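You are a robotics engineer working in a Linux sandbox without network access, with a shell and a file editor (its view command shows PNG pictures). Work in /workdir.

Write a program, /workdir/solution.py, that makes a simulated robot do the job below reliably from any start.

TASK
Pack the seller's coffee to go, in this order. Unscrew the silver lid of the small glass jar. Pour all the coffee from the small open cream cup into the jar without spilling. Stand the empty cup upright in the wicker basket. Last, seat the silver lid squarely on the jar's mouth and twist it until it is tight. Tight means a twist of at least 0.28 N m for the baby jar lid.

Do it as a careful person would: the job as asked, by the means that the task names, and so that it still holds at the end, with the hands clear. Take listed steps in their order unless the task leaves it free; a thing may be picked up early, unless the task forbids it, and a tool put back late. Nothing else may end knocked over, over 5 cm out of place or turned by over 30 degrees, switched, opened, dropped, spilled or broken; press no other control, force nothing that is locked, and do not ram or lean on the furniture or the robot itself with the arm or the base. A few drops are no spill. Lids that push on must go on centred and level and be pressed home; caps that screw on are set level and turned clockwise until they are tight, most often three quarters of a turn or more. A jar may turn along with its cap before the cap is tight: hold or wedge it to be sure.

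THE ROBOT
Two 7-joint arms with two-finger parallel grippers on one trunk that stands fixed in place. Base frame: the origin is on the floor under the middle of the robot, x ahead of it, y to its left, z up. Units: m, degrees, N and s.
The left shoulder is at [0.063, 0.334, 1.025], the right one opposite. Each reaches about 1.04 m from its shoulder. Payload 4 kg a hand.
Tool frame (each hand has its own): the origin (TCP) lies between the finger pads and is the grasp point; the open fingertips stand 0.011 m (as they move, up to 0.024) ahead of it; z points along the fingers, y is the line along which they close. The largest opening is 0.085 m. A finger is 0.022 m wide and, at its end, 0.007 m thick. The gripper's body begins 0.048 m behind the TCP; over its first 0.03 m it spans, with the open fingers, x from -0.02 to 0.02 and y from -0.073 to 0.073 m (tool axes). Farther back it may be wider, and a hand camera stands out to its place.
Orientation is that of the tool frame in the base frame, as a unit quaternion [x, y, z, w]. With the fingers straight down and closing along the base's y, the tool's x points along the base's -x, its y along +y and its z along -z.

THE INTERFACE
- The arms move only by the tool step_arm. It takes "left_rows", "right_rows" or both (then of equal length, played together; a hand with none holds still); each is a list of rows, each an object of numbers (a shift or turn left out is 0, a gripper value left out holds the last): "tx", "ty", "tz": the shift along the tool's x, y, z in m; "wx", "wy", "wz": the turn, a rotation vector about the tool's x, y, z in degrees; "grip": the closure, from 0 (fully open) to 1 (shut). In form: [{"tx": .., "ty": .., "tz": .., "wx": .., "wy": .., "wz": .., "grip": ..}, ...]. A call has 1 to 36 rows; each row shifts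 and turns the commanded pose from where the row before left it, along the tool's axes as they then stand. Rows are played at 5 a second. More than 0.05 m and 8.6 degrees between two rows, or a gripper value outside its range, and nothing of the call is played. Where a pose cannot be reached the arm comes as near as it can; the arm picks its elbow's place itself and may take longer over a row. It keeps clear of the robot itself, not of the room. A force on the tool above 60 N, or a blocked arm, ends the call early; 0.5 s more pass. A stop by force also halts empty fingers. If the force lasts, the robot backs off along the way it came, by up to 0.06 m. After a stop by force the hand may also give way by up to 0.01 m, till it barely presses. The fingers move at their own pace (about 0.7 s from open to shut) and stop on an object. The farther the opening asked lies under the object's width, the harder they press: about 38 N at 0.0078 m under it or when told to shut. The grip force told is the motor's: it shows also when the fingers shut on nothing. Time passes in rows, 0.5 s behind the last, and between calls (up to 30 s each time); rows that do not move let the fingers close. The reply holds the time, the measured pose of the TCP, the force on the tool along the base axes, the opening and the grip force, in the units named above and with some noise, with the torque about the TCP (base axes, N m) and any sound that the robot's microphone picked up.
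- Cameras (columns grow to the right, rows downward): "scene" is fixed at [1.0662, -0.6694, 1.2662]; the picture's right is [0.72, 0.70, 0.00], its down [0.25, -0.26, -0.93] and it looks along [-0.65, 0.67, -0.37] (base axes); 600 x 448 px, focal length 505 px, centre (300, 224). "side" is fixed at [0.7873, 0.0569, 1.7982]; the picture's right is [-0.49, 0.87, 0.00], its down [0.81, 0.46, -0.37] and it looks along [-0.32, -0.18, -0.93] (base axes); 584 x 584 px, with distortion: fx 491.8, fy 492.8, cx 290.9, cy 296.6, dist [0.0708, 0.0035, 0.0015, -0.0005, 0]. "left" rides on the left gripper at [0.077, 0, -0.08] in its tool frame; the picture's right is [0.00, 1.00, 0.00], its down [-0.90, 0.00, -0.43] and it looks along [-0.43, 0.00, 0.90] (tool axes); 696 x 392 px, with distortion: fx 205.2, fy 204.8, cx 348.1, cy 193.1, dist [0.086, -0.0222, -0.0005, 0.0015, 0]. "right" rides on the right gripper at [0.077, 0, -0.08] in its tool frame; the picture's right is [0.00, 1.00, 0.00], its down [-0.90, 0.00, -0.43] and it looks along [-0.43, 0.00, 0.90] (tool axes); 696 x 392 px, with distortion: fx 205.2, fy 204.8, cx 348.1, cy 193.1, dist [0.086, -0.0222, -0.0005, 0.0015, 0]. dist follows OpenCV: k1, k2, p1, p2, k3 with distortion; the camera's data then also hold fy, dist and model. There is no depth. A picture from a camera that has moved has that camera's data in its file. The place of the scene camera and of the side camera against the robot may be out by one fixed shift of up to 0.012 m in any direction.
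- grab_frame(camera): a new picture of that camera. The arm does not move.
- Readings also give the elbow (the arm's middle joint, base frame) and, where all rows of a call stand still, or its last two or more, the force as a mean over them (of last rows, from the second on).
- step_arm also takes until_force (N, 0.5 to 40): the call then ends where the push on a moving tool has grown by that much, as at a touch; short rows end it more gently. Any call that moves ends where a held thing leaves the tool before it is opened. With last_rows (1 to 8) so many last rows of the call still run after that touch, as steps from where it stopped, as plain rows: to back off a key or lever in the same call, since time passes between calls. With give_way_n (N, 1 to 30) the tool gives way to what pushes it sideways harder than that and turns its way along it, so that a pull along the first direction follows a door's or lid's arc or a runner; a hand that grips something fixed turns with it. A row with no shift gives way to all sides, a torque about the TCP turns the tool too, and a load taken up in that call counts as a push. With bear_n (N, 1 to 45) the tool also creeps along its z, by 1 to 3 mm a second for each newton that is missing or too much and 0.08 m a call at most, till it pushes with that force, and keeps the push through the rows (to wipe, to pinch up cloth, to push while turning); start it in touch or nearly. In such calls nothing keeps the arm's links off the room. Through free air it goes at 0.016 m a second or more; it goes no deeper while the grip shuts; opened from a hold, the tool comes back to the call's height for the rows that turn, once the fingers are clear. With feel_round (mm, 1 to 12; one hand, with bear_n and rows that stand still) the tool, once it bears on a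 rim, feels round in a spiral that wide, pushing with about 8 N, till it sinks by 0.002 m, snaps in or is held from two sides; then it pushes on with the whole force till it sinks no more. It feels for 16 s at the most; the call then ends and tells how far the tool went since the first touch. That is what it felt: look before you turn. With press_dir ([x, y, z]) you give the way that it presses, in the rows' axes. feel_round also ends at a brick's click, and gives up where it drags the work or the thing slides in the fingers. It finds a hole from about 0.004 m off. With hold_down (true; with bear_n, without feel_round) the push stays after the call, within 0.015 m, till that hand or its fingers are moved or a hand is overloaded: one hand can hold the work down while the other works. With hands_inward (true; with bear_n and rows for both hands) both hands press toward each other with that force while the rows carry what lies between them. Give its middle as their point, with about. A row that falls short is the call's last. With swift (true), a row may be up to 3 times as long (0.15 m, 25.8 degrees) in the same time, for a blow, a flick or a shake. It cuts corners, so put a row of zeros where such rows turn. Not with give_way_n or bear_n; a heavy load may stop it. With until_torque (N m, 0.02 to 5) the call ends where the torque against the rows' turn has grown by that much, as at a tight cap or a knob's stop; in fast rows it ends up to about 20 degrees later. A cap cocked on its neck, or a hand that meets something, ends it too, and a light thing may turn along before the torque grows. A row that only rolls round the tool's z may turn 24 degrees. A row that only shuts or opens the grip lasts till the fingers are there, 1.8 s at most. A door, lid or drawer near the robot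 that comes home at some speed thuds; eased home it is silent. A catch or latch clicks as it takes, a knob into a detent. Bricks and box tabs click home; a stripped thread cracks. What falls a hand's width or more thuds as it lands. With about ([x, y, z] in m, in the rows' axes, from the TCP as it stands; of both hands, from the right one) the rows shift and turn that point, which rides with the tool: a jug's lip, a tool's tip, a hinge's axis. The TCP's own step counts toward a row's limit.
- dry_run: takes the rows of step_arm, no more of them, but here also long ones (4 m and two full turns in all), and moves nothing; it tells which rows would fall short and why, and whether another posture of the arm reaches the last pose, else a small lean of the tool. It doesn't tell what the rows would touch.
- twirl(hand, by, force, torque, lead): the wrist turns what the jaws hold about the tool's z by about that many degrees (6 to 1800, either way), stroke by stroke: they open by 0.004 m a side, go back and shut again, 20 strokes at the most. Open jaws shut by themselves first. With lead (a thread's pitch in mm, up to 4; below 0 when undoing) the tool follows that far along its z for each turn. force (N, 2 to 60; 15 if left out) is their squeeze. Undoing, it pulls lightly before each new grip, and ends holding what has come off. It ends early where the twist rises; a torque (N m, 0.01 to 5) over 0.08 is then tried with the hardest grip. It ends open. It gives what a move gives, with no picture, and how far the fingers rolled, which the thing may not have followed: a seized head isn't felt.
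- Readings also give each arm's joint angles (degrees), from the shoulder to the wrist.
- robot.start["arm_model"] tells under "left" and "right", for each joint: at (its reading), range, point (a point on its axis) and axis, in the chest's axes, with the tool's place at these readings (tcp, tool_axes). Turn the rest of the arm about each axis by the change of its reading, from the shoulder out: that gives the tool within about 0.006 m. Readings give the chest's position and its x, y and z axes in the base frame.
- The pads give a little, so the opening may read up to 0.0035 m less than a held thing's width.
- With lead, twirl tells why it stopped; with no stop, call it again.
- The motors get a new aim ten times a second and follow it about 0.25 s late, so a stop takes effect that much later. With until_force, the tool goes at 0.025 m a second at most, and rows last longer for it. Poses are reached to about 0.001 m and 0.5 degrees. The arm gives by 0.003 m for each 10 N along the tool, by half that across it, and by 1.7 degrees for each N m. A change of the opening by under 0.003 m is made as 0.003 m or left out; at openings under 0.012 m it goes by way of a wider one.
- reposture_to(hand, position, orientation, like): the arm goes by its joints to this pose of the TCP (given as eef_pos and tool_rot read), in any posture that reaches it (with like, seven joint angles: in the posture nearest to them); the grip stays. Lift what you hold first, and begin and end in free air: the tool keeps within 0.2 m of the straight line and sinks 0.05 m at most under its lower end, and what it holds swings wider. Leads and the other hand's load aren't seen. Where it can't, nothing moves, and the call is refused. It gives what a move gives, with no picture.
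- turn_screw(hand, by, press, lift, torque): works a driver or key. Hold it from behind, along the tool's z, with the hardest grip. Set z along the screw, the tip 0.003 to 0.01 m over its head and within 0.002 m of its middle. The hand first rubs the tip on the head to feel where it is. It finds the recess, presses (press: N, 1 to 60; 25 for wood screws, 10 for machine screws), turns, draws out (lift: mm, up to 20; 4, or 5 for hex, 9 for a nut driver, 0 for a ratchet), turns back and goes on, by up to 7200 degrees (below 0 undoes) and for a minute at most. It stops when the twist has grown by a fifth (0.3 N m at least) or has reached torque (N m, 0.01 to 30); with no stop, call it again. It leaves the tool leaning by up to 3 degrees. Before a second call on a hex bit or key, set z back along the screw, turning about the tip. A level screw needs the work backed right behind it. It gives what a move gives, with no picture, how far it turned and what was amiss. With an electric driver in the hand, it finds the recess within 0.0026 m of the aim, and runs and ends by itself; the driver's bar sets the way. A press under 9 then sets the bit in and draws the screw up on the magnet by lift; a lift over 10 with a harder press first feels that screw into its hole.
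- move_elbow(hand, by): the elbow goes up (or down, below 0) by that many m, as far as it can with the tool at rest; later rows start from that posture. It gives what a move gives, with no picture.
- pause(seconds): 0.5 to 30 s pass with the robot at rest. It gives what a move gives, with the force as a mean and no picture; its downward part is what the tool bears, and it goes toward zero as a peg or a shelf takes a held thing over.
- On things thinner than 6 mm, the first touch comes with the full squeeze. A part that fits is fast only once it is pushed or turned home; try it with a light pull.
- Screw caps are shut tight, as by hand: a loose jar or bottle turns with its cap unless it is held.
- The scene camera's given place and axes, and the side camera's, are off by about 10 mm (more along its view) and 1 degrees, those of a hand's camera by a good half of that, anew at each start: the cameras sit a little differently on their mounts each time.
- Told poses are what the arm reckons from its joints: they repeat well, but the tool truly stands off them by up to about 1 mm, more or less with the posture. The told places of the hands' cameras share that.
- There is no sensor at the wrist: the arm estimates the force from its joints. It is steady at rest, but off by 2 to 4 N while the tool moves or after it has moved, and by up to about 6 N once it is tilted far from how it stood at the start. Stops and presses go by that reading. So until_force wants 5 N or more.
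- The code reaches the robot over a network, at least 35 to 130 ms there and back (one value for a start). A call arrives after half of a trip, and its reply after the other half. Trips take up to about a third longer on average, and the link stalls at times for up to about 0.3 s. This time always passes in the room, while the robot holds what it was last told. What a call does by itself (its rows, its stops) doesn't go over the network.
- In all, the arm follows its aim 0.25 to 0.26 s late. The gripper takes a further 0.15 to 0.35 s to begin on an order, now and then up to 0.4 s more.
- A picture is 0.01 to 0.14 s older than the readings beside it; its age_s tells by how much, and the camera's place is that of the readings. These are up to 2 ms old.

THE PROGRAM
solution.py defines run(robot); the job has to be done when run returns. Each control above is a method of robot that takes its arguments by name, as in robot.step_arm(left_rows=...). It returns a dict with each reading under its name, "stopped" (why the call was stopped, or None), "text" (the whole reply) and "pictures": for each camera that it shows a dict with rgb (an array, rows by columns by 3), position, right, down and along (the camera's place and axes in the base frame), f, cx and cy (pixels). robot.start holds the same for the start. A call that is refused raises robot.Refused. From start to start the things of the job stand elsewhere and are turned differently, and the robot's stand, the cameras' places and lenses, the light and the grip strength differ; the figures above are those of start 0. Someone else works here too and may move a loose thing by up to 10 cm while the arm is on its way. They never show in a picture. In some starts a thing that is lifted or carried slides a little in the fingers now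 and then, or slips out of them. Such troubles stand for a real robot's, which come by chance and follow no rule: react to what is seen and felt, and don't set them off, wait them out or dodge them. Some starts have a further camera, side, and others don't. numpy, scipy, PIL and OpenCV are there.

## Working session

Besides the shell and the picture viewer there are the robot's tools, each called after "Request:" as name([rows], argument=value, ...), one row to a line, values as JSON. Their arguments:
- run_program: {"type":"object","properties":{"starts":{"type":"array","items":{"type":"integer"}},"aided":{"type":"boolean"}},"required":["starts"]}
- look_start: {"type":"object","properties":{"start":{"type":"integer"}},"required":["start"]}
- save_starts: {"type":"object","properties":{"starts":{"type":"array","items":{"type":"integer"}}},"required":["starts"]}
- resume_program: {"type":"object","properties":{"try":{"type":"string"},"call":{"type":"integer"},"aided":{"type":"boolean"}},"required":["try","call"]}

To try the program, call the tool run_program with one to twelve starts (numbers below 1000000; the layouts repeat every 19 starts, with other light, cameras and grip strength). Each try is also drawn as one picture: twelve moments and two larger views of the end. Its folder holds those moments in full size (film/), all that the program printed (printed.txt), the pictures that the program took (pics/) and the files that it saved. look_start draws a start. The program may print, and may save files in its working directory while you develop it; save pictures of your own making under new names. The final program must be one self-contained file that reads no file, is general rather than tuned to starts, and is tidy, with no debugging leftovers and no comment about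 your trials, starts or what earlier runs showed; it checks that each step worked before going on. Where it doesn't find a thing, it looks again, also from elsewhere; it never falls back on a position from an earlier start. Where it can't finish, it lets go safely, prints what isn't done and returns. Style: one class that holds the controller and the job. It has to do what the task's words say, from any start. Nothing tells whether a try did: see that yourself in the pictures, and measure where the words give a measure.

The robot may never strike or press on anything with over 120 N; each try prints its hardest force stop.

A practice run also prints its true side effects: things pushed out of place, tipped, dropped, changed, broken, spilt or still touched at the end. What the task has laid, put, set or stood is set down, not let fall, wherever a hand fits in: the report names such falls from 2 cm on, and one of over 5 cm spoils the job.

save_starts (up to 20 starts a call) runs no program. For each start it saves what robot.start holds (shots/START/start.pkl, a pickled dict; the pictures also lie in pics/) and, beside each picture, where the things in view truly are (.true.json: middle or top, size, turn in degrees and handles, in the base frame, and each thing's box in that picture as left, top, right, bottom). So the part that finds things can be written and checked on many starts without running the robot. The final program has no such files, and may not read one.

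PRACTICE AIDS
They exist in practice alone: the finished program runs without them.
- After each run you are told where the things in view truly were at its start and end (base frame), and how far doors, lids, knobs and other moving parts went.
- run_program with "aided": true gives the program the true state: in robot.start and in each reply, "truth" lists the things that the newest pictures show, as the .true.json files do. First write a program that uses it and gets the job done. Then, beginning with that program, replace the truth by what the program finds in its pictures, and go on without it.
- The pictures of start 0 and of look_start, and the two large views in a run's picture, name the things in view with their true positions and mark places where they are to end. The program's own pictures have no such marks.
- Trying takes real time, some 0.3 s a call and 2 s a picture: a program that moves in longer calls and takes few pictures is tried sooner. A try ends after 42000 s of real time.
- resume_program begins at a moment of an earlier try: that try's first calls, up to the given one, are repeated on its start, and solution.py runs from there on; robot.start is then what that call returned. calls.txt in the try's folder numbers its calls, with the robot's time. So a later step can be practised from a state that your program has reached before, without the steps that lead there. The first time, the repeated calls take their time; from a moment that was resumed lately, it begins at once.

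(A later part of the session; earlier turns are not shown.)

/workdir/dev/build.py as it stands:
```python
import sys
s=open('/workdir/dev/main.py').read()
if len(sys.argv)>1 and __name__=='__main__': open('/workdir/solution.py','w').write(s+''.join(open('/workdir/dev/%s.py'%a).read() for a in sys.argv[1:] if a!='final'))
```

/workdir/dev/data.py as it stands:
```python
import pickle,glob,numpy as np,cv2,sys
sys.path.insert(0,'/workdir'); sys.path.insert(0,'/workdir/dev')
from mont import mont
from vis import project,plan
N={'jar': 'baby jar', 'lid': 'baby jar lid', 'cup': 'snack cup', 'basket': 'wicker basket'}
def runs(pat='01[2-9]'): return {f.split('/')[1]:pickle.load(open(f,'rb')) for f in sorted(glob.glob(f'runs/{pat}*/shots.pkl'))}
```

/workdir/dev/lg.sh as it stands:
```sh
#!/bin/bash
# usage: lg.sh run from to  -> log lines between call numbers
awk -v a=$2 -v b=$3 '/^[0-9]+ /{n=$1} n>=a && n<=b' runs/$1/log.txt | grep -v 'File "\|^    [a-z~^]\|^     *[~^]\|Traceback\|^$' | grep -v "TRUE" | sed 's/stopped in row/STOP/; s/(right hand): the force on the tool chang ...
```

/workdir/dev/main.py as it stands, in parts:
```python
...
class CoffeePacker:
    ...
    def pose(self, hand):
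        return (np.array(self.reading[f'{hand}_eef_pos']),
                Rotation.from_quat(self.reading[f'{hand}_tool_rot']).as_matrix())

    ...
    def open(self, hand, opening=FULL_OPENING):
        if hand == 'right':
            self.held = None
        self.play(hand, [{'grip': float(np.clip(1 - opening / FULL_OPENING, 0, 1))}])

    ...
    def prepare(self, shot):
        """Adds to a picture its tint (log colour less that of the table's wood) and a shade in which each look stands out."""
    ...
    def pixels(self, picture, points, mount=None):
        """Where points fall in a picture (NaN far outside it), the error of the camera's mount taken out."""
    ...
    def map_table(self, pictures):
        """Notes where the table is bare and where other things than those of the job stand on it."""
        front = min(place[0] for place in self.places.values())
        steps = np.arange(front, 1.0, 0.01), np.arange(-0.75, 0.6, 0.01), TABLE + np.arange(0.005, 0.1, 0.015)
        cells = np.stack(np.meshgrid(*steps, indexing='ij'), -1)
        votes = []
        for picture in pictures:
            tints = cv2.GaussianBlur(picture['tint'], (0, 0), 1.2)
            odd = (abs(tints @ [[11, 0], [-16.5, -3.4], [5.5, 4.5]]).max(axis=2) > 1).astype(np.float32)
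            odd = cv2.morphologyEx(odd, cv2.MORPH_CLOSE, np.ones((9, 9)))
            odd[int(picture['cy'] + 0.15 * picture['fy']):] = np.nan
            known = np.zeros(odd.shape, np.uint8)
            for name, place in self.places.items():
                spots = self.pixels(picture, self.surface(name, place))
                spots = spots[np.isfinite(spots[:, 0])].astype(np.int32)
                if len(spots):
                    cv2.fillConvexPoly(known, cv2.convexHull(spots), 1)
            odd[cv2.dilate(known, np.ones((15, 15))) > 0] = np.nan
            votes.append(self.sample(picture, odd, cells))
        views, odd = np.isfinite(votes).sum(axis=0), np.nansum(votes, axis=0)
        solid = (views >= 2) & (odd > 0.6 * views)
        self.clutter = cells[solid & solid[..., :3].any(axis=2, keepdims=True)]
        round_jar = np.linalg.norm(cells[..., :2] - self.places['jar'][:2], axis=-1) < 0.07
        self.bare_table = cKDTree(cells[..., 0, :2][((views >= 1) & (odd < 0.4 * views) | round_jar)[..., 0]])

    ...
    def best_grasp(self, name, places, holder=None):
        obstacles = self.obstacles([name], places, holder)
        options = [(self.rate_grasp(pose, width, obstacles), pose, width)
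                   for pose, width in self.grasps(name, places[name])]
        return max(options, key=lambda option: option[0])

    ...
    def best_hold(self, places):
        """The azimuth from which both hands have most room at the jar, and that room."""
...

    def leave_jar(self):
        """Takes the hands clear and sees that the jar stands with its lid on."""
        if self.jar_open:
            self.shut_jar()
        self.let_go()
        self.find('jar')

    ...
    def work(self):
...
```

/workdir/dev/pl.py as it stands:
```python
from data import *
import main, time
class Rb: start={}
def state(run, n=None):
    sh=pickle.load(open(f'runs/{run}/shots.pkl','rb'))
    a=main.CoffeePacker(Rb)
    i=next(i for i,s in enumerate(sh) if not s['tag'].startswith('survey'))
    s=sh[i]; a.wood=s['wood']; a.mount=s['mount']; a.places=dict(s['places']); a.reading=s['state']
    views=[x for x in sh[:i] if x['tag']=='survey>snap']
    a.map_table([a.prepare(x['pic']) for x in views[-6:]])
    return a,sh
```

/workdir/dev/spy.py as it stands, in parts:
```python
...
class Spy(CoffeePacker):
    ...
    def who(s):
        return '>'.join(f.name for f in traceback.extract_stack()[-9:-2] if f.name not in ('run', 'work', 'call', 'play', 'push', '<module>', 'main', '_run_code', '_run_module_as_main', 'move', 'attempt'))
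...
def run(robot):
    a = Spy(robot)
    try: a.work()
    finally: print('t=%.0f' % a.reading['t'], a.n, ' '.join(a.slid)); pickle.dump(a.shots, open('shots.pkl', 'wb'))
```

Request:
run_program(starts=[97,84,85,124,125,126,128,130,131,114,80,132])

```text
start 97: the program ran to its end; ended at 366 s after 196 calls; force stops 0; side effects: none; picture: runs/036_start97/film.png
truly, at the start (base frame, m): baby jar middle [0.63, -0.15, 0.831], turned 180.0 degrees; snack cup middle [0.495, -0.339, 0.826], turned 112.0 degrees; wicker basket top [0.568, 0.055, 0.807], turned 92.0 degrees; wicker basket middle [0.568, 0.055, 0.841], turned 92.0 degrees; baby jar lid middle [0.63, -0.15, 0.858], turned 180.0 degrees
truly, at the end (base frame, m): baby jar middle [0.629, -0.152, 0.831], turned -176.0 degrees; snack cup middle [0.573, 0.062, 0.833], turned 130.0 degrees; wicker basket top [0.568, 0.055, 0.807], turned 92.0 degrees; baby jar lid middle [0.629, -0.152, 0.858], turned -112.0 degrees; pepper-labeled shaker flap middle [0.766, -0.178, 0.865], turned to -0.0 degrees (shut 0.0, open 120.0); salt-labeled shaker flap middle [0.77, -0.267, 0.865], turned to -0.0 degrees (shut 0.0, open 120.0); pepper-labeled shaker top middle [0.79, -0.18, 0.858], turned 175.0 degrees; pepper-labeled shaker middle [0.79, -0.18, 0.83], turned 175.0 degrees; kitchen scale tare button middle [0.764, -0.07, 0.819], slid to -0.0 (shut 0.0, open 0.002); salt-labeled shaker top middle [0.79, -0.265, 0.858], turned -176.0 degrees; wicker basket middle [0.568, 0.055, 0.841], turned 92.0 degrees; salt-labeled shaker middle [0.79, -0.265, 0.83], turned -176.0 degrees; scale power switch middle [0.764, 0.052, 0.822], slid to 0.0 (shut 0.0, open 0.008); kitchen scale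 middle [0.85, -0.015, 0.809], turned -90.0 degrees; serving bowl middle [0.81, -0.415, 0.83], turned 180.0 degrees; coin middle [0.76, 0.15, 0.801], turned 180.0 degrees
truly, parts that move: salt-labeled shaker flap turns from 0 (shut) to 120 (open) degrees: -0 at the start, -0 to -0 on the way, -0 at the end; pepper-labeled shaker flap turns from 0 (shut) to 120 (open) degrees: -0 at the start, -0 to -0 on the way, -0 at the end; kitchen scale tare button slides from 0 (shut) to 2 (open) mm: -0 at the start, -0 to -0 on the way, -0 at the end; scale power switch slides from 0 (shut) to 8 (open) mm: 0 at the start, 0 to 0 on the way, 0 at the end; dial turns from 0 (shut) to 355 (open) degrees: 0 at the start, 0 to 0 on the way, 0 at the end
turn 284
  at call 188
The coffee is packed.
t=366 196 l0/2 l3/3 c0/0 c0/1 c1/4 c9/6 l0/3 l1/1 l1/1 l1/1

start 84: the program ran to its end; ended at 353 s after 196 calls; force stops 0; side effects: none; picture: runs/036_start84/film.png
truly, at the start (base frame, m): baby jar middle [0.63, -0.1, 0.831], turned 180.0 degrees; snack cup middle [0.665, -0.384, 0.826], turned 93.0 degrees; wicker basket top [0.569, 0.1, 0.807], turned 161.0 degrees; wicker basket middle [0.569, 0.1, 0.841], turned 161.0 degrees; baby jar lid middle [0.63, -0.1, 0.858], turned 180.0 degrees
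truly, at the end (base frame, m): baby jar middle [0.627, -0.098, 0.831], turned -175.0 degrees; snack cup middle [0.589, 0.101, 0.833], turned -4.0 degrees; wicker basket top [0.569, 0.1, 0.807], turned 161.0 degrees; baby jar lid middle [0.627, -0.098, 0.858], turned -110.0 degrees; pepper-labeled shaker flap middle [0.766, -0.128, 0.865], turned to -0.0 degrees (shut 0.0, open 120.0); salt-labeled shaker flap middle [0.77, -0.217, 0.865], turned to -0.0 degrees (shut 0.0, open 120.0); pepper-labeled shaker top middle [0.79, -0.13, 0.858], turned 175.0 degrees; pepper-labeled shaker middle [0.79, -0.13, 0.83], turned 175.0 degrees; kitchen scale tare button middle [0.764, -0.02, 0.819], slid to -0.0 (shut 0.0, open 0.002); salt-labeled shaker top middle [0.79, -0.215, 0.858], turned -176.0 degrees; wicker basket middle [0.569, 0.1, 0.841], turned 161.0 degrees; salt-labeled shaker middle [0.79, -0.215, 0.83], turned -176.0 degrees; scale power switch middle [0.764, 0.102, 0.822], slid to 0.0 (shut 0.0, open 0.008); kitchen scale middle [0.85, 0.035, 0.809], turned -90.0 degrees; serving bowl middle [0.81, -0.365, 0.83], turned 180.0 degrees; coin middle [0.76, 0.2, 0.801], turned 180.0 degrees
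truly, parts that move: salt-labeled shaker flap turns from 0 (shut) to 120 (open) degrees: -0 at the start, -0 to -0 on the way, -0 at the end; pepper-labeled shaker flap turns from 0 (shut) to 120 (open) degrees: -0 at the start, -0 to -0 on the way, -0 at the end; kitchen scale tare button slides from 0 (shut) to 2 (open) mm: -0 at the start, -0 to -0 on the way, -0 at the end; scale power switch slides from 0 (shut) to 8 (open) mm: 0 at the start, 0 to 0 on the way, 0 at the end; dial turns from 0 (shut) to 355 (open) degrees: 0 at the start, 0 to 0 on the way, 0 at the end
turn 280
  at call 188
The coffee is packed.
t=352 196 l0/2 l1/3 c0/6 c1/7 c5/0 c3/14 l0/0 l1/3 l1/3 l2/3

start 85: the program ran to its end; ended at 351 s after 195 calls; force stops 0; side effects: none; picture: runs/036_start85/film.png
truly, at the start (base frame, m): baby jar middle [0.68, -0.1, 0.831], turned 180.0 degrees; snack cup middle [0.599, -0.338, 0.826], turned -94.0 degrees; wicker basket top [0.622, 0.272, 0.807], turned 93.0 degrees; baby jar lid middle [0.68, -0.1, 0.858], turned 180.0 degrees
truly, at the end (base frame, m): baby jar middle [0.678, -0.1, 0.831], turned -175.0 degrees; snack cup middle [0.62, 0.27, 0.833], turned -133.0 degrees; wicker basket top [0.622, 0.272, 0.807], turned 93.0 degrees; baby jar lid middle [0.678, -0.1, 0.858], turned -109.0 degrees; pepper-labeled shaker flap middle [0.816, -0.128, 0.865], turned to -0.0 degrees (shut 0.0, open 120.0); salt-labeled shaker flap middle [0.82, -0.216, 0.865], turned to -0.0 degrees (shut 0.0, open 120.0); pepper-labeled shaker top middle [0.84, -0.13, 0.858], turned 175.0 degrees; pepper-labeled shaker middle [0.84, -0.13, 0.83], turned 175.0 degrees; kitchen scale tare button middle [0.814, -0.02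, 0.819], slid to -0.0 (shut 0.0, open 0.002); salt-labeled shaker top middle [0.84, -0.215, 0.858], turned -176.0 degrees; salt-labeled shaker middle [0.84, -0.215, 0.83], turned -176.0 degrees; scale power switch middle [0.814, 0.102, 0.822], slid to 0.0 (shut 0.0, open 0.008); kitchen scale middle [0.9, 0.035, 0.809], turned -90.0 degrees; serving bowl middle [0.86, -0.365, 0.83], turned 180.0 degrees; coin middle [0.81, 0.2, 0.801], turned -180.0 degrees; wicker basket middle [0.622, 0.272, 0.841], turned 93.0 degrees
truly, parts that move: pepper-labeled shaker flap turns from 0 (shut) to 120 (open) degrees: -0 at the start, -0 to -0 on the way, -0 at the end; salt-labeled shaker flap turns from 0 (shut) to 120 (open) degrees: -0 at the start, -0 to -0 on the way, -0 at the end; kitchen scale tare button slides from 0 (shut) to 2 (open) mm: -0 at the start, -0 to -0 on the way, -0 at the end; scale power switch slides from 0 (shut) to 8 (open) mm: 0 at the start, 0 to 0 on the way, 0 at the end; dial turns from 0 (shut) to 355 (open) degrees: 0 at the start, 0 to 0 on the way, 0 at the end; spray bottle trigger turns from 0 (shut) to 20 (open) degrees: -0 at the start, -0 to -0 on the way, -0 at the end
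turn 276
  at call 187
The coffee is packed.
t=350 195 l1/1 l0/0 c0/7 c0/7 c6/2 c7/0 l0/1 l1/2 l1/1 l1/1

start 124: the program ran to its end; ended at 363 s after 197 calls; force stops 0; side effects: none; picture: runs/036_start124/film.png
truly, at the start (base frame, m): baby jar middle [0.68, -0.1, 0.831], turned 180.0 degrees; snack cup middle [0.576, -0.353, 0.826], turned -92.0 degrees; wicker basket top [0.621, 0.17, 0.807], turned 88.0 degrees
truly, at the end (base frame, m): baby jar middle [0.68, -0.101, 0.831], turned -179.0 degrees; snack cup middle [0.625, 0.175, 0.833], turned 41.0 degrees; wicker basket top [0.621, 0.17, 0.807], turned 88.0 degrees; baby jar lid middle [0.68, -0.101, 0.858], turned -109.0 degrees; pepper-labeled shaker flap middle [0.816, -0.128, 0.865], turned to -0.0 degrees (shut 0.0, open 120.0); salt-labeled shaker flap middle [0.82, -0.217, 0.865], turned to -0.0 degrees (shut 0.0, open 120.0); pepper-labeled shaker top middle [0.84, -0.13, 0.858], turned 175.0 degrees; pepper-labeled shaker middle [0.84, -0.13, 0.83], turned 175.0 degrees; kitchen scale tare button middle [0.814, -0.02, 0.819], slid to -0.0 (shut 0.0, open 0.002); salt-labeled shaker top middle [0.84, -0.215, 0.858], turned -176.0 degrees; salt-labeled shaker middle [0.84, -0.215, 0.83], turned -176.0 degrees; scale power switch middle [0.814, 0.102, 0.822], slid to 0.0 (shut 0.0, open 0.008); wicker basket middle [0.621, 0.17, 0.841], turned 88.0 degrees; kitchen scale middle [0.9, 0.035, 0.809], turned -90.0 degrees; serving bowl middle [0.86, -0.365, 0.83], turned 180.0 degrees; coin middle [0.81, 0.2, 0.801], turned 180.0 degrees
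truly, parts that move: pepper-labeled shaker flap turns from 0 (shut) to 120 (open) degrees: -0 at the start, -0 to -0 on the way, -0 at the end; salt-labeled shaker flap turns from 0 (shut) to 120 (open) degrees: -0 at the start, -0 to -0 on the way, -0 at the end; kitchen scale tare button slides from 0 (shut) to 2 (open) mm: -0 at the start, -0 to -0 on the way, -0 at the end; scale power switch slides from 0 (shut) to 8 (open) mm: 0 at the start, 0 to 0 on the way, 0 at the end; dial turns from 0 (shut) to 355 (open) degrees: 0 at the start, 0 to 0 on the way, 0 at the end
139 shut_jar>seat_lid the right tool went since the first touch: [-0.0005, 0.0008, -0.0084] / stopped in row 4 (right hand): it sank
turn 276
  at call 189
The coffee is packed.
t=363 197 l1/1 l1/1 c0/1 c1/2 c1/1 c1/2 l0/2 l1/1 l1/0 l1/1 l1/0

start 125: the program ran to its end; ended at 370 s after 195 calls; force stops 0; side effects: none; picture: runs/036_start125/film.png
truly, at the start (base frame, m): baby jar middle [0.63, -0.15, 0.831], turned 180.0 degrees; snack cup middle [0.487, -0.12, 0.826], turned -174.0 degrees; wicker basket top [0.577, 0.306, 0.807], turned -180.0 degrees
truly, at the end (base frame, m): baby jar middle [0.63, -0.15, 0.831], turned -179.0 degrees; snack cup middle [0.59, 0.322, 0.833], turned 141.0 degrees; wicker basket top [0.577, 0.306, 0.807], turned -180.0 degrees; baby jar lid middle [0.63, -0.15, 0.858], turned -5.0 degrees; pepper-labeled shaker flap middle [0.766, -0.178, 0.865], turned to -0.0 degrees (shut 0.0, open 120.0); salt-labeled shaker flap middle [0.77, -0.267, 0.865], turned to -0.0 degrees (shut 0.0, open 120.0); pepper-labeled shaker top middle [0.79, -0.18, 0.858], turned 175.0 degrees; pepper-labeled shaker middle [0.79, -0.18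, 0.83], turned 175.0 degrees; kitchen scale tare button middle [0.764, -0.07, 0.819], slid to -0.0 (shut 0.0, open 0.002); salt-labeled shaker top middle [0.79, -0.265, 0.858], turned -176.0 degrees; salt-labeled shaker middle [0.79, -0.265, 0.83], turned -176.0 degrees; scale power switch middle [0.764, 0.052, 0.822], slid to 0.0 (shut 0.0, open 0.008); kitchen scale middle [0.85, -0.015, 0.809], turned -90.0 degrees; serving bowl middle [0.81, -0.415, 0.83], turned 180.0 degrees; coin middle [0.76, 0.15, 0.801], turned 180.0 degrees; dial middle [0.99, -0.17, 0.848], turned to 0.0 degrees (shut 0.0, open 355.0)
truly, parts that move: salt-labeled shaker flap turns from 0 (shut) to 120 (open) degrees: -0 at the start, -0 to -0 on the way, -0 at the end; pepper-labeled shaker flap turns from 0 (shut) to 120 (open) degrees: -0 at the start, -0 to -0 on the way, -0 at the end; kitchen scale tare button slides from 0 (shut) to 2 (open) mm: -0 at the start, -0 to -0 on the way, -0 at the end; scale power switch slides from 0 (shut) to 8 (open) mm: 0 at the start, 0 to 0 on the way, 0 at the end; dial turns from 0 (shut) to 355 (open) degrees: 0 at the start, 0 to 0 on the way, 0 at the end
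turn 280
  at call 187
The coffee is packed.
t=370 195 l0/1 l1/1 c0/0 c0/0 c0/2 c1/5 l1/1 l1/1 l1/1 l1/1

start 126: the program ran to its end; ended at 356 s after 194 calls; force stops 0; side effects: none; picture: runs/036_start126/film.png
truly, at the start (base frame, m): baby jar middle [0.63, -0.15, 0.831], turned 180.0 degrees; snack cup middle [0.618, -0.372, 0.826], turned -74.0 degrees; wicker basket top [0.6, 0.139, 0.807], turned 92.0 degrees; wicker basket middle [0.6, 0.139, 0.841], turned 92.0 degrees; baby jar lid middle [0.63, -0.15, 0.858], turned 180.0 degrees
truly, at the end (base frame, m): baby jar middle [0.628, -0.152, 0.831], turned -176.0 degrees; snack cup middle [0.604, 0.146, 0.833], turned 57.0 degrees; wicker basket top [0.6, 0.139, 0.807], turned 92.0 degrees; baby jar lid middle [0.628, -0.152, 0.858], turned -130.0 degrees; pepper-labeled shaker flap middle [0.766, -0.178, 0.865], turned to -0.0 degrees (shut 0.0, open 120.0); salt-labeled shaker flap middle [0.77, -0.267, 0.865], turned to -0.0 degrees (shut 0.0, open 120.0); pepper-labeled shaker top middle [0.79, -0.18, 0.858], turned 175.0 degrees; pepper-labeled shaker middle [0.79, -0.18, 0.83], turned 175.0 degrees; kitchen scale tare button middle [0.764, -0.07, 0.819], slid to -0.0 (shut 0.0, open 0.002); salt-labeled shaker top middle [0.79, -0.265, 0.858], turned -176.0 degrees; salt-labeled shaker middle [0.79, -0.265, 0.83], turned -176.0 degrees; scale power switch middle [0.764, 0.052, 0.822], slid to 0.0 (shut 0.0, open 0.008); wicker basket middle [0.6, 0.139, 0.841], turned 92.0 degrees; kitchen scale middle [0.85, -0.015, 0.809], turned -90.0 degrees; serving bowl middle [0.81, -0.415, 0.83], turned 180.0 degrees; coin middle [0.76, 0.15, 0.801], turned 180.0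 degrees
truly, parts that move: salt-labeled shaker flap turns from 0 (shut) to 120 (open) degrees: -0 at the start, -0 to -0 on the way, -0 at the end; pepper-labeled shaker flap turns from 0 (shut) to 120 (open) degrees: -0 at the start, -0 to -0 on the way, -0 at the end; kitchen scale tare button slides from 0 (shut) to 2 (open) mm: -0 at the start, -0 to -0 on the way, -0 at the end; scale power switch slides from 0 (shut) to 8 (open) mm: 0 at the start, 0 to 0 on the way, 0 at the end; dial turns from 0 (shut) to 355 (open) degrees: 0 at the start, 0 to 0 on the way, 0 at the end; spray bottle trigger turns from 0 (shut) to 20 (open) degrees: -0 at the start, -0 to -0 on the way, -0 at the end
turn 276
  at call 186
The coffee is packed.
t=356 194 l1/3 l1/4 c1/1 c1/1 c0/1 c1/2 l0/3 l0/2 l0/2 l0/4

start 128: the program ran to its end; ended at 370 s after 198 calls; force stops 0; side effects: none; picture: runs/036_start128/film.png
truly, at the start (base frame, m): baby jar middle [0.63, -0.1, 0.831], turned 180.0 degrees; snack cup middle [0.621, -0.404, 0.826], turned 98.0 degrees; wicker basket top [0.6, 0.17, 0.807], turned -90.0 degrees; wicker basket middle [0.6, 0.17, 0.841], turned -90.0 degrees
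truly, at the end (base frame, m): baby jar middle [0.628, -0.103, 0.831], turned -176.0 degrees; snack cup middle [0.617, 0.177, 0.833], turned -167.0 degrees; wicker basket top [0.6, 0.17, 0.807], turned -90.0 degrees; baby jar lid middle [0.628, -0.103, 0.858], turned -110.0 degrees; pepper-labeled shaker flap middle [0.766, -0.128, 0.865], turned to -0.0 degrees (shut 0.0, open 120.0); salt-labeled shaker flap middle [0.77, -0.217, 0.865], turned to -0.0 degrees (shut 0.0, open 120.0); pepper-labeled shaker top middle [0.79, -0.13, 0.858], turned 175.0 degrees; pepper-labeled shaker middle [0.79, -0.13, 0.83], turned 175.0 degrees; kitchen scale tare button middle [0.764, -0.02, 0.819], slid to -0.0 (shut 0.0, open 0.002); salt-labeled shaker top middle [0.79, -0.215, 0.858], turned -176.0 degrees; salt-labeled shaker middle [0.79, -0.215, 0.83], turned -176.0 degrees; scale power switch middle [0.764, 0.102, 0.822], slid to 0.0 (shut 0.0, open 0.008); wicker basket middle [0.6, 0.17, 0.841], turned -90.0 degrees; kitchen scale middle [0.85, 0.035, 0.809], turned -90.0 degrees; serving bowl middle [0.81, -0.365, 0.83], turned 180.0 degrees; coin middle [0.76, 0.2, 0.801], turned 180.0 degrees
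truly, parts that move: salt-labeled shaker flap turns from 0 (shut) to 120 (open) degrees: -0 at the start, -0 to -0 on the way, -0 at the end; pepper-labeled shaker flap turns from 0 (shut) to 120 (open) degrees: -0 at the start, -0 to -0 on the way, -0 at the end; kitchen scale tare button slides from 0 (shut) to 2 (open) mm: -0 at the start, -0 to -0 on the way, -0 at the end; scale power switch slides from 0 (shut) to 8 (open) mm: 0 at the start, 0 to 0 on the way, 0 at the end; dial turns from 0 (shut) to 355 (open) degrees: 0 at the start, 0 to 0 on the way, 0 at the end
140 shut_jar>seat_lid the right tool went since the first touch: [0.0001, -0.0003, -0.0001]
turn 276
  at call 190
The coffee is packed.
t=370 198 l0/0 l0/0 c1/1 c1/1 c1/1 c1/3 l1/1 l0/1 l0/0 l1/1 l0/1

start 130: the program ran to its end; ended at 392 s after 212 calls; force stops 0; side effects: none; picture: runs/036_start130/film.png
truly, at the start (base frame, m): baby jar middle [0.63, -0.15, 0.831], turned 180.0 degrees; snack cup middle [0.554, -0.418, 0.826], turned -93.0 degrees; wicker basket top [0.551, 0.328, 0.807], turned -99.0 degrees; wicker basket middle [0.551, 0.328, 0.841], turned -99.0 degrees
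truly, at the end (base frame, m): baby jar middle [0.628, -0.185, 0.831], turned 174.0 degrees; snack cup middle [0.553, 0.335, 0.833], turned 38.0 degrees; wicker basket top [0.551, 0.328, 0.807], turned -99.0 degrees; baby jar lid middle [0.628, -0.185, 0.858], turned -136.0 degrees; pepper-labeled shaker flap middle [0.766, -0.178, 0.865], turned to -0.0 degrees (shut 0.0, open 120.0); salt-labeled shaker flap middle [0.77, -0.267, 0.865], turned to -0.0 degrees (shut 0.0, open 120.0); pepper-labeled shaker top middle [0.79, -0.18, 0.858], turned 175.0 degrees; pepper-labeled shaker middle [0.79, -0.18, 0.83], turned 175.0 degrees; salt-labeled shaker top middle [0.79, -0.265, 0.858], turned -176.0 degrees; salt-labeled shaker middle [0.79, -0.265, 0.83], turned -176.0 degrees; kitchen scale tare button middle [0.764, -0.07, 0.819], slid to -0.0 (shut 0.0, open 0.002); scale power switch middle [0.764, 0.052, 0.822], slid to 0.0 (shut 0.0, open 0.008); serving bowl middle [0.81, -0.415, 0.83], turned 180.0 degrees; kitchen scale middle [0.85, -0.015, 0.809], turned -90.0 degrees; dial middle [0.99, -0.17, 0.848], turned to 0.0 degrees (shut 0.0, open 355.0); custard bowl lid middle [0.956, -0.31, 0.805], turned -90.0 degrees
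truly, parts that move: salt-labeled shaker flap turns from 0 (shut) to 120 (open) degrees: -0 at the start, -0 to -0 on the way, -0 at the end; pepper-labeled shaker flap turns from 0 (shut) to 120 (open) degrees: -0 at the start, -0 to -0 on the way, -0 at the end; kitchen scale tare button slides from 0 (shut) to 2 (open) mm: -0 at the start, -0 to -0 on the way, -0 at the end; scale power switch slides from 0 (shut) to 8 (open) mm: 0 at the start, 0 to 0 on the way, 0 at the end; dial turns from 0 (shut) to 355 (open) degrees: 0 at the start, 0 to 0 on the way, 0 at the end
turn 280
  at call 204
The coffee is packed.
t=392 212 l0/2 l1/1 c1/1 c1/0 c1/1 c1/6 l0/1 l0/2 l0/1 l0/3

start 131: the program ran to its end; ended at 352 s after 194 calls; force stops 0; side effects: none; picture: runs/036_start131/film.png
truly, at the start (base frame, m): baby jar middle [0.63, -0.15, 0.831], turned 180.0 degrees; snack cup middle [0.573, -0.385, 0.826], turned 49.0 degrees; wicker basket top [0.586, 0.099, 0.807], turned 102.0 degrees; wicker basket middle [0.586, 0.099, 0.841], turned 102.0 degrees
truly, at the end (base frame, m): baby jar middle [0.63, -0.152, 0.831], turned -179.0 degrees; snack cup middle [0.59, 0.11, 0.833], turned 69.0 degrees; wicker basket top [0.586, 0.099, 0.807], turned 103.0 degrees; baby jar lid middle [0.63, -0.152, 0.858], turned -129.0 degrees; pepper-labeled shaker flap middle [0.766, -0.178, 0.865], turned to -0.0 degrees (shut 0.0, open 120.0); salt-labeled shaker flap middle [0.77, -0.266, 0.865], turned to -0.0 degrees (shut 0.0, open 120.0); pepper-labeled shaker top middle [0.79, -0.18, 0.858], turned 175.0 degrees; pepper-labeled shaker middle [0.79, -0.18, 0.83], turned 175.0 degrees; kitchen scale tare button middle [0.764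, -0.07, 0.819], slid to -0.0 (shut 0.0, open 0.002); salt-labeled shaker top middle [0.79, -0.265, 0.858], turned -176.0 degrees; salt-labeled shaker middle [0.79, -0.265, 0.83], turned -176.0 degrees; wicker basket middle [0.586, 0.099, 0.841], turned 103.0 degrees; scale power switch middle [0.764, 0.052, 0.822], slid to 0.0 (shut 0.0, open 0.008); kitchen scale middle [0.85, -0.015, 0.809], turned -90.0 degrees; serving bowl middle [0.81, -0.415, 0.83], turned 180.0 degrees; coin middle [0.76, 0.15, 0.801], turned -180.0 degrees
truly, parts that move: salt-labeled shaker flap turns from 0 (shut) to 120 (open) degrees: -0 at the start, -0 to -0 on the way, -0 at the end; pepper-labeled shaker flap turns from 0 (shut) to 120 (open) degrees: -0 at the start, -0 to -0 on the way, -0 at the end; kitchen scale tare button slides from 0 (shut) to 2 (open) mm: -0 at the start, -0 to -0 on the way, -0 at the end; scale power switch slides from 0 (shut) to 8 (open) mm: 0 at the start, 0 to 0 on the way, 0 at the end; dial turns from 0 (shut) to 355 (open) degrees: 0 at the start, 0 to 0 on the way, 0 at the end
turn 276
  at call 186
The coffee is packed.
t=352 194 l1/1 l1/3 c0/0 c0/0 c1/1 c6/1 l1/2 l0/1 l0/1 l0/0

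start 114: the program ran to its end; ended at 355 s after 199 calls; force stops 0; side effects: none; picture: runs/036_start114/film.png
truly, at the start (base frame, m): baby jar middle [0.63, -0.15, 0.831], turned 180.0 degrees; snack cup middle [0.696, -0.38, 0.826], turned 164.0 degrees; wicker basket top [0.549, 0.137, 0.807], turned -104.0 degrees; wicker basket middle [0.549, 0.137, 0.841], turned -104.0 degrees
truly, at the end (base frame, m): baby jar middle [0.629, -0.15, 0.831], turned -178.0 degrees; snack cup middle [0.548, 0.146, 0.833], turned -106.0 degrees; wicker basket top [0.549, 0.137, 0.807], turned -104.0 degrees; baby jar lid middle [0.629, -0.15, 0.858], turned -110.0 degrees; pepper-labeled shaker flap middle [0.766, -0.178, 0.865], turned to -0.0 degrees (shut 0.0, open 120.0); salt-labeled shaker flap middle [0.77, -0.267, 0.865], turned to -0.0 degrees (shut 0.0, open 120.0); pepper-labeled shaker top middle [0.79, -0.18, 0.858], turned 175.0 degrees; pepper-labeled shaker middle [0.79, -0.18, 0.83], turned 175.0 degrees; kitchen scale tare button middle [0.764, -0.07, 0.819], slid to -0.0 (shut 0.0, open 0.002); salt-labeled shaker top middle [0.79, -0.265, 0.858], turned -176.0 degrees; salt-labeled shaker middle [0.79, -0.265, 0.83], turned -176.0 degrees; scale power switch middle [0.764, 0.052, 0.822], slid to 0.0 (shut 0.0, open 0.008); kitchen scale middle [0.85, -0.015, 0.809], turned -90.0 degrees; wicker basket middle [0.549, 0.137, 0.841], turned -104.0 degrees; serving bowl middle [0.81, -0.415, 0.83], turned 180.0 degrees; coin middle [0.76, 0.15, 0.801], turned 180.0 degrees
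truly, parts that move: salt-labeled shaker flap turns from 0 (shut) to 120 (open) degrees: -0 at the start, -0 to -0 on the way, -0 at the end; pepper-labeled shaker flap turns from 0 (shut) to 120 (open) degrees: -0 at the start, -0 to -0 on the way, -0 at the end; kitchen scale tare button slides from 0 (shut) to 2 (open) mm: -0 at the start, -0 to -0 on the way, -0 at the end; scale power switch slides from 0 (shut) to 8 (open) mm: 0 at the start, 0 to 0 on the way, 0 at the end
79 pour>bring_cup_to_jar right hand out of reach, approached as far as the arm can: row 1
turn 280
  at call 191
The coffee is packed.
t=355 199 l1/1 l0/1 c0/0 c0/0 c1/3 c1/5 l1/1 l0/1 l0/2 l0/2

start 80: the program ran to its end; ended at 369 s after 195 calls; force stops 0; side effects: none; picture: runs/036_start80/film.png
truly, at the start (base frame, m): baby jar middle [0.63, -0.15, 0.831], turned 180.0 degrees; snack cup middle [0.654, -0.448, 0.826], turned -125.0 degrees; wicker basket top [0.555, 0.141, 0.807], turned 102.0 degrees; wicker basket middle [0.555, 0.141, 0.841], turned 102.0 degrees
truly, at the end (base frame, m): baby jar middle [0.63, -0.151, 0.831], turned -179.0 degrees; snack cup middle [0.555, 0.144, 0.833], turned -31.0 degrees; wicker basket top [0.555, 0.141, 0.807], turned 102.0 degrees; baby jar lid middle [0.63, -0.151, 0.858], turned -109.0 degrees; pepper-labeled shaker flap middle [0.766, -0.178, 0.865], turned to -0.0 degrees (shut 0.0, open 120.0); salt-labeled shaker flap middle [0.77, -0.267, 0.865], turned to -0.0 degrees (shut 0.0, open 120.0); pepper-labeled shaker top middle [0.79, -0.18, 0.858], turned 175.0 degrees; pepper-labeled shaker middle [0.79, -0.18, 0.83], turned 175.0 degrees; kitchen scale tare button middle [0.764, -0.07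, 0.819], slid to -0.0 (shut 0.0, open 0.002); salt-labeled shaker top middle [0.79, -0.265, 0.858], turned -176.0 degrees; salt-labeled shaker middle [0.79, -0.265, 0.83], turned -176.0 degrees; scale power switch middle [0.764, 0.052, 0.822], slid to 0.0 (shut 0.0, open 0.008); kitchen scale middle [0.85, -0.015, 0.809], turned -90.0 degrees; wicker basket middle [0.555, 0.141, 0.841], turned 102.0 degrees; serving bowl middle [0.81, -0.415, 0.83], turned 180.0 degrees; coin middle [0.76, 0.15, 0.801], turned 180.0 degrees
truly, parts that move: salt-labeled shaker flap turns from 0 (shut) to 120 (open) degrees: -0 at the start, -0 to -0 on the way, -0 at the end; pepper-labeled shaker flap turns from 0 (shut) to 120 (open) degrees: -0 at the start, -0 to -0 on the way, -0 at the end; kitchen scale tare button slides from 0 (shut) to 2 (open) mm: -0 at the start, -0 to -0 on the way, -0 at the end; scale power switch slides from 0 (shut) to 8 (open) mm: 0 at the start, 0 to 0 on the way, 0 at the end; dial turns from 0 (shut) to 355 (open) degrees: 0 at the start, 0 to 0 on the way, 0 at the end
turn 280
  at call 187
The coffee is packed.
t=369 195 l1/0 l1/1 c1/2 c0/2 c0/0 c1/1 l0/2 l0/0 l1/0 l1/0

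start 132: the program ran to its end; ended at 365 s after 197 calls; force stops 0; side effects: none; picture: runs/036_start132/film.png
truly, at the start (base frame, m): baby jar middle [0.68, -0.05, 0.831], turned 180.0 degrees; snack cup middle [0.717, -0.236, 0.826], turned -143.0 degrees; wicker basket top [0.619, 0.305, 0.807], turned -112.0 degrees; baby jar lid middle [0.68, -0.05, 0.858], turned 180.0 degrees; wicker basket middle [0.619, 0.305, 0.841], turned -112.0 degrees
truly, at the end (base frame, m): baby jar middle [0.678, -0.054, 0.831], turned -176.0 degrees; snack cup middle [0.615, 0.298, 0.833], turned -116.0 degrees; wicker basket top [0.619, 0.305, 0.807], turned -112.0 degrees; baby jar lid middle [0.678, -0.054, 0.858], turned -138.0 degrees; pepper-labeled shaker flap middle [0.816, -0.078, 0.865], turned to -0.0 degrees (shut 0.0, open 120.0); salt-labeled shaker flap middle [0.82, -0.167, 0.865], turned to -0.0 degrees (shut 0.0, open 120.0); pepper-labeled shaker top middle [0.84, -0.08, 0.858], turned 175.0 degrees; pepper-labeled shaker middle [0.84, -0.08, 0.83], turned 175.0 degrees; kitchen scale tare button middle [0.814, 0.03, 0.819], slid to -0.0 (shut 0.0, open 0.002); salt-labeled shaker top middle [0.84, -0.165, 0.858], turned -176.0 degrees; salt-labeled shaker middle [0.84, -0.165, 0.83], turned -176.0 degrees; scale power switch middle [0.814, 0.152, 0.822], slid to 0.0 (shut 0.0, open 0.008); kitchen scale middle [0.9, 0.085, 0.809], turned -90.0 degrees; serving bowl middle [0.86, -0.315, 0.83], turned 180.0 degrees; coin middle [0.81, 0.25, 0.801], turned 180.0 degrees; wicker basket middle [0.619, 0.305, 0.841], turned -112.0 degrees
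truly, parts that move: salt-labeled shaker flap turns from 0 (shut) to 120 (open) degrees: -0 at the start, -0 to -0 on the way, -0 at the end; pepper-labeled shaker flap turns from 0 (shut) to 120 (open) degrees: -0 at the start, -0 to -0 on the way, -0 at the end; kitchen scale tare button slides from 0 (shut) to 2 (open) mm: -0 at the start, -0 to -0 on the way, -0 at the end; scale power switch slides from 0 (shut) to 8 (open) mm: 0 at the start, 0 to 0 on the way, 0 at the end; dial turns from 0 (shut) to 355 (open) degrees: 0 at the start, 0 to 0 on the way, 0 at the end
139 shut_jar>seat_lid the right tool went since the first touch: [-0.002, 0.0011, -0.0094] / stopped in row 4 (right hand): it sank 
turn 276
  at call 189
The coffee is packed.
t=365 197 l0/0 l1/1 c0/4 c0/4 c1/3 c1/2 l1/0 l1/0 l3/1 l3/2 l3/3
```

```bash
cd /workdir; python3 dev/stain.py 036; for r in runs/036*; do echo -n "${r##*start} "; grep -E "^[0-9]+ [0-9.]+ pour[a-z_>]* r" $r/log.txt | grep -v in_reach | sed -n '/shut_on/,/ pour r/p' | sed -E 's/.* q \[([-0-9]+), [-0-9]+, ([-0-9]+), [-0-9]+, ([-0-9]+), ([-0-9]+),.*/\2,\3,\4/' | tr '\n' '|'; echo; done; bash dev/lg.sh 036_start114 74 84 220 | grep -v "  see"; grep -n "make_room" runs/036_start130/log.txt | head -2 | cut -c1-150
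```

```text
spout az-hand az at tilts [56, 93, 120, 137, 146, 151, 154]
114 17,-2,-3|19,-2,10|64,-7,17|14,60,31|14,60,31|14,60,27|13,58,24|0,119,80|
124 3,38,65|3,36,74|-12,64,41|-11,66,39|-12,62,37|-12,125,83|
125 -5,-50,47|-4,-44,56|3,-46,61|3,-48,58|1,-49,54|5,-90,89|
126 4,47,52|2,43,60|-9,60,50|-7,62,46|-5,64,42|-8,107,84|
128 3,43,58|1,41,66|-12,62,51|-11,64,48|-9,65,44|-9,109,84|
130 2,43,59|0,41,68|-13,72,42|-11,76,38|-9,76,35|-14,122,88|
131 -7,-62,38|-1,-53,47|-8,-51,44|-8,-53,41|-9,-54,37|0,-104,79|
132 -16,-51,16|-5,-46,29|-11,-42,34|-10,-41,33|-7,-38,32|-6,-120,73|
80 38,77,-4|2,61,21|-5,64,37|-3,65,33|-3,64,30|-10,122,87|
84 -2,-32,83|-2,-33,92|-1,-43,46|-1,-43,43|-2,-42,40|3,-105,76|
85 -2,-38,65|-1,-37,74|2,-45,38|4,-46,38|5,-44,38|6,-122,77|
97 8,-127,35|-3,-93,22|-4,-54,45|-6,-56,41|-7,-56,37|0,-103,79|
74 156.0 pour>take>shut_on r [0.6954, -0.3799, 0.8296] q [11, 43, 17, 105, -2, -3, -16] F [0.3, -1.8, -0.1] w 0.0539 30.6 
76 159.4 pour>take>glide r [0.6954, -0.3803, 0.9153] q [13, 33, 19, 102, -2, 10, -15] F [-0.2, -2.5, 0.2] w 0.0539 30.7 
   in hand cup 77 [-0.1  0.  -0.1] tilt 0.1
78 165.2 pour>bring_cup_to_jar>glide r [0.5044, -0.1418, 0.92] q [87, 35, 64, 121, -7, 17, -45] F [-0.5, -1.5, 0.2] w 0.0539 30.7 
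79 168.7 pour>bring_cup_to_jar r [0.5046, -0.1418, 0.9201] q [53, 23, 14, 119, 60, 31, -110] F [-0.4, -2.4, -0.4] w 0.0539 30.6 right hand out of reach, approached as far as the arm can: row 1
80 170.0 pour>bring_cup_to_jar>glide r [0.5052, -0.1411, 0.9212] q [54, 23, 14, 119, 60, 31, -110] F [0.9, -2.4, -2.4] w 0.0539 30.7 
81 170.0 pour>bring_cup_to_jar>in_reach r [0.5052, -0.1411, 0.9212] q [54, 23, 14, 119, 60, 31, -110] F [0.9, -2.4, -2.4] w 0.0539 30.7 every row is in reach
83 171.7 pour>bring_cup_to_jar>glide r [0.5427, -0.1527, 0.9121] q [48, 26, 14, 116, 60, 27, -105] F [-0.1, -1.8, -3.8] w 0.0539 30.7 
   in hand cup 85 [-0.2  0.  -0.2] tilt 0.2
84:20 61.8 unscrew>make_room>take>travel r [0.6306, -0.1498, 0.9503] q [18, 44, 0, 59, 0, 77, -59] F [-1.6, -1.0, 0.1] Tz 0.01 0.05 w 0.0853 0.0 
85:21 62.6 unscrew>make_room>take>open r [0.6305, -0.15, 0.9504] q [18, 44, 0, 59, 0, 77, -59] F [-1.5, -1.1, 0.1] Tz 0.0 0.07 w 0.0853 0.0 
```

View /tmp/a.png

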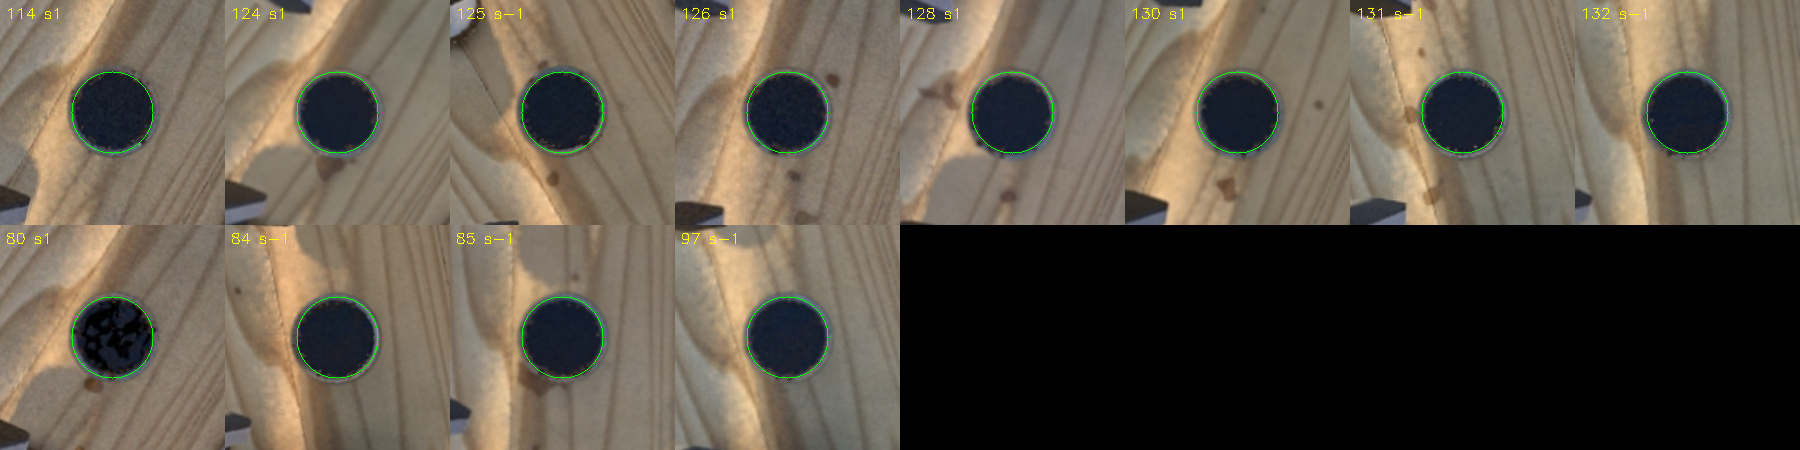

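```bash
cd /workdir; cat > dev/t_room.py <<'E'
from pl import *
from main import *
import os
for d in sys.argv[1:]:
    a,sh=state(d)
    room,az=a.best_hold(a.places); g=a.best_grasp('cup',a.places)[0]
    c=a.clutter; near=c[np.linalg.norm(c[:,:2]-a.places['jar'][:2],axis=1)<0.13]
    print(d,'hold %.3f az %d cup %.3f'%(room,az,g),'clutter',len(c),'near',len(near), near[:,:2].min(0).round(2) if len(near) else '', near[:,:2].max(0).round(2) if len(near) else '', near[:,2].max().round(3) if len(near) else '')
E
python3 dev/t_room.py 036_start130 032_start130 036_start131 036_start125 036_start126 036_start114 036_start97 036_start80; python3 - <<'E'
import sys; sys.path.insert(0,'/workdir/dev')
from pl import *
ims=[]
for d in ('036_start130','032_start130'):
    a,sh=state(d); P=a.prepare([x for x in sh if x['tag']=='survey>snap'][1]['pic']); im=P['rgb'].copy()
    c=a.clutter; px=a.pixels(P,c); ok=np.isfinite(px[:,0])
    for p in px[ok].astype(int): cv2.circle(im,tuple(p),0,(255,0,255),-1)
    ims.append(cv2.resize(im[:260,150:550],None,fx=2,fy=2))
cv2.imwrite('/tmp/a.png',np.hstack(ims)[...,::-1])
E
```

```text
036_start130 hold 0.009 az -30 cup 0.030 clutter 4254 near 46 [ 0.61 -0.2 ] [ 0.76 -0.08] 0.895
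032_start130 hold 0.030 az -10 cup 0.030 clutter 4220 near 31 [ 0.73 -0.19] [ 0.75 -0.07] 0.895
036_start131 hold 0.030 az -10 cup 0.029 clutter 4381 near 28 [ 0.74 -0.19] [ 0.75 -0.09] 0.895
036_start125 hold 0.017 az -80 cup 0.030 clutter 4044 near 47 [ 0.74 -0.19] [ 0.76 -0.08] 0.895
036_start126 hold 0.030 az -10 cup 0.030 clutter 3971 near 31 [ 0.74 -0.2 ] [ 0.75 -0.09] 0.895
036_start114 hold 0.030 az -10 cup 0.026 clutter 3661 near 42 [ 0.74 -0.19] [ 0.76 -0.08] 0.895
036_start97 hold 0.018 az 20 cup 0.026 clutter 4054 near 43 [ 0.73 -0.18] [ 0.75 -0.08] 0.895
036_start80 hold 0.030 az -10 cup 0.029 clutter 3919 near 53 [ 0.74 -0.19] [ 0.76 -0.08] 0.895
```

View /tmp/a.png

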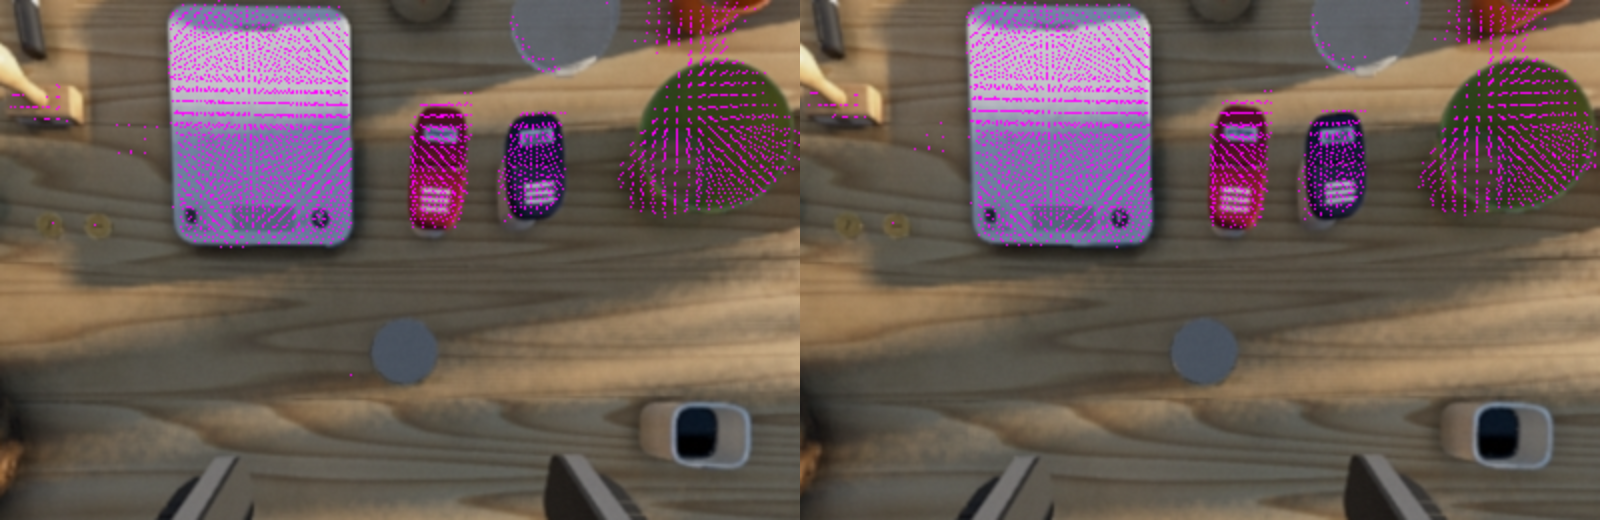

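```bash
cd /workdir; python3 - <<'E'
s=open('dev/main.py').read()
def rep(a,b):
    global s
    assert s.count(a)==1,(s.count(a),a); s=s.replace(a,b)
rep('''        self.clutter = cells[solid & solid[..., :3].any(axis=2, keepdims=True)]
''','''        clutter = cells[solid & solid[..., :3].any(axis=2, keepdims=True)]
        self.clutter = clutter[cKDTree(clutter).query_ball_point(clutter, 0.022, return_length=True) >= 5]
''')
open('dev/main.py','w').write(s)
E
python3 dev/t_room.py 036_start130 032_start130 036_start131 036_start125 036_start97
cat > dev/fault3.py <<'E'

class Faulty(Spy):
    count = {}
    def hit(s, key, n):
        s.count[key] = s.count.get(key, 0) + 1
        if s.count[key] == n: raise RuntimeError('injected ' + key)
    def regrip_lid(s, pose):
        w = s.who()
        if 'tighten' in w: s.hit('tighten', 3)
        elif s.cup_full: s.hit('unscrew', 2)
        super().regrip_lid(pose)
    def find(s, name):
        if 'leave_jar' in s.who(): s.hit('leave', 1)
        super().find(name)
    def lid_lifts(s):
        r = super().lid_lifts(); print('lifts', r, s.n, s.pose('left')[0][2], s.pose('right')[0][2]); return r
def run(robot):
    a = Faulty(robot); a.count = {}
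    try: a.work()
    finally: print('t=%.0f' % a.reading['t'], a.n, ' '.join(a.slid)); pickle.dump(a.shots, open('shots.pkl', 'wb'))
E
python3 dev/build.py spy fault3
```

```text
036_start130 hold 0.030 az -10 cup 0.030 clutter 4231 near 45 [ 0.74 -0.2 ] [ 0.76 -0.08] 0.895
032_start130 hold 0.030 az -10 cup 0.030 clutter 4197 near 31 [ 0.73 -0.19] [ 0.75 -0.07] 0.895
036_start131 hold 0.030 az -10 cup 0.029 clutter 4361 near 28 [ 0.74 -0.19] [ 0.75 -0.09] 0.895
036_start125 hold 0.017 az -80 cup 0.030 clutter 4006 near 47 [ 0.74 -0.19] [ 0.76 -0.08] 0.895
036_start97 hold 0.018 az 20 cup 0.026 clutter 4030 near 43 [ 0.73 -0.18] [ 0.75 -0.08] 0.895
```

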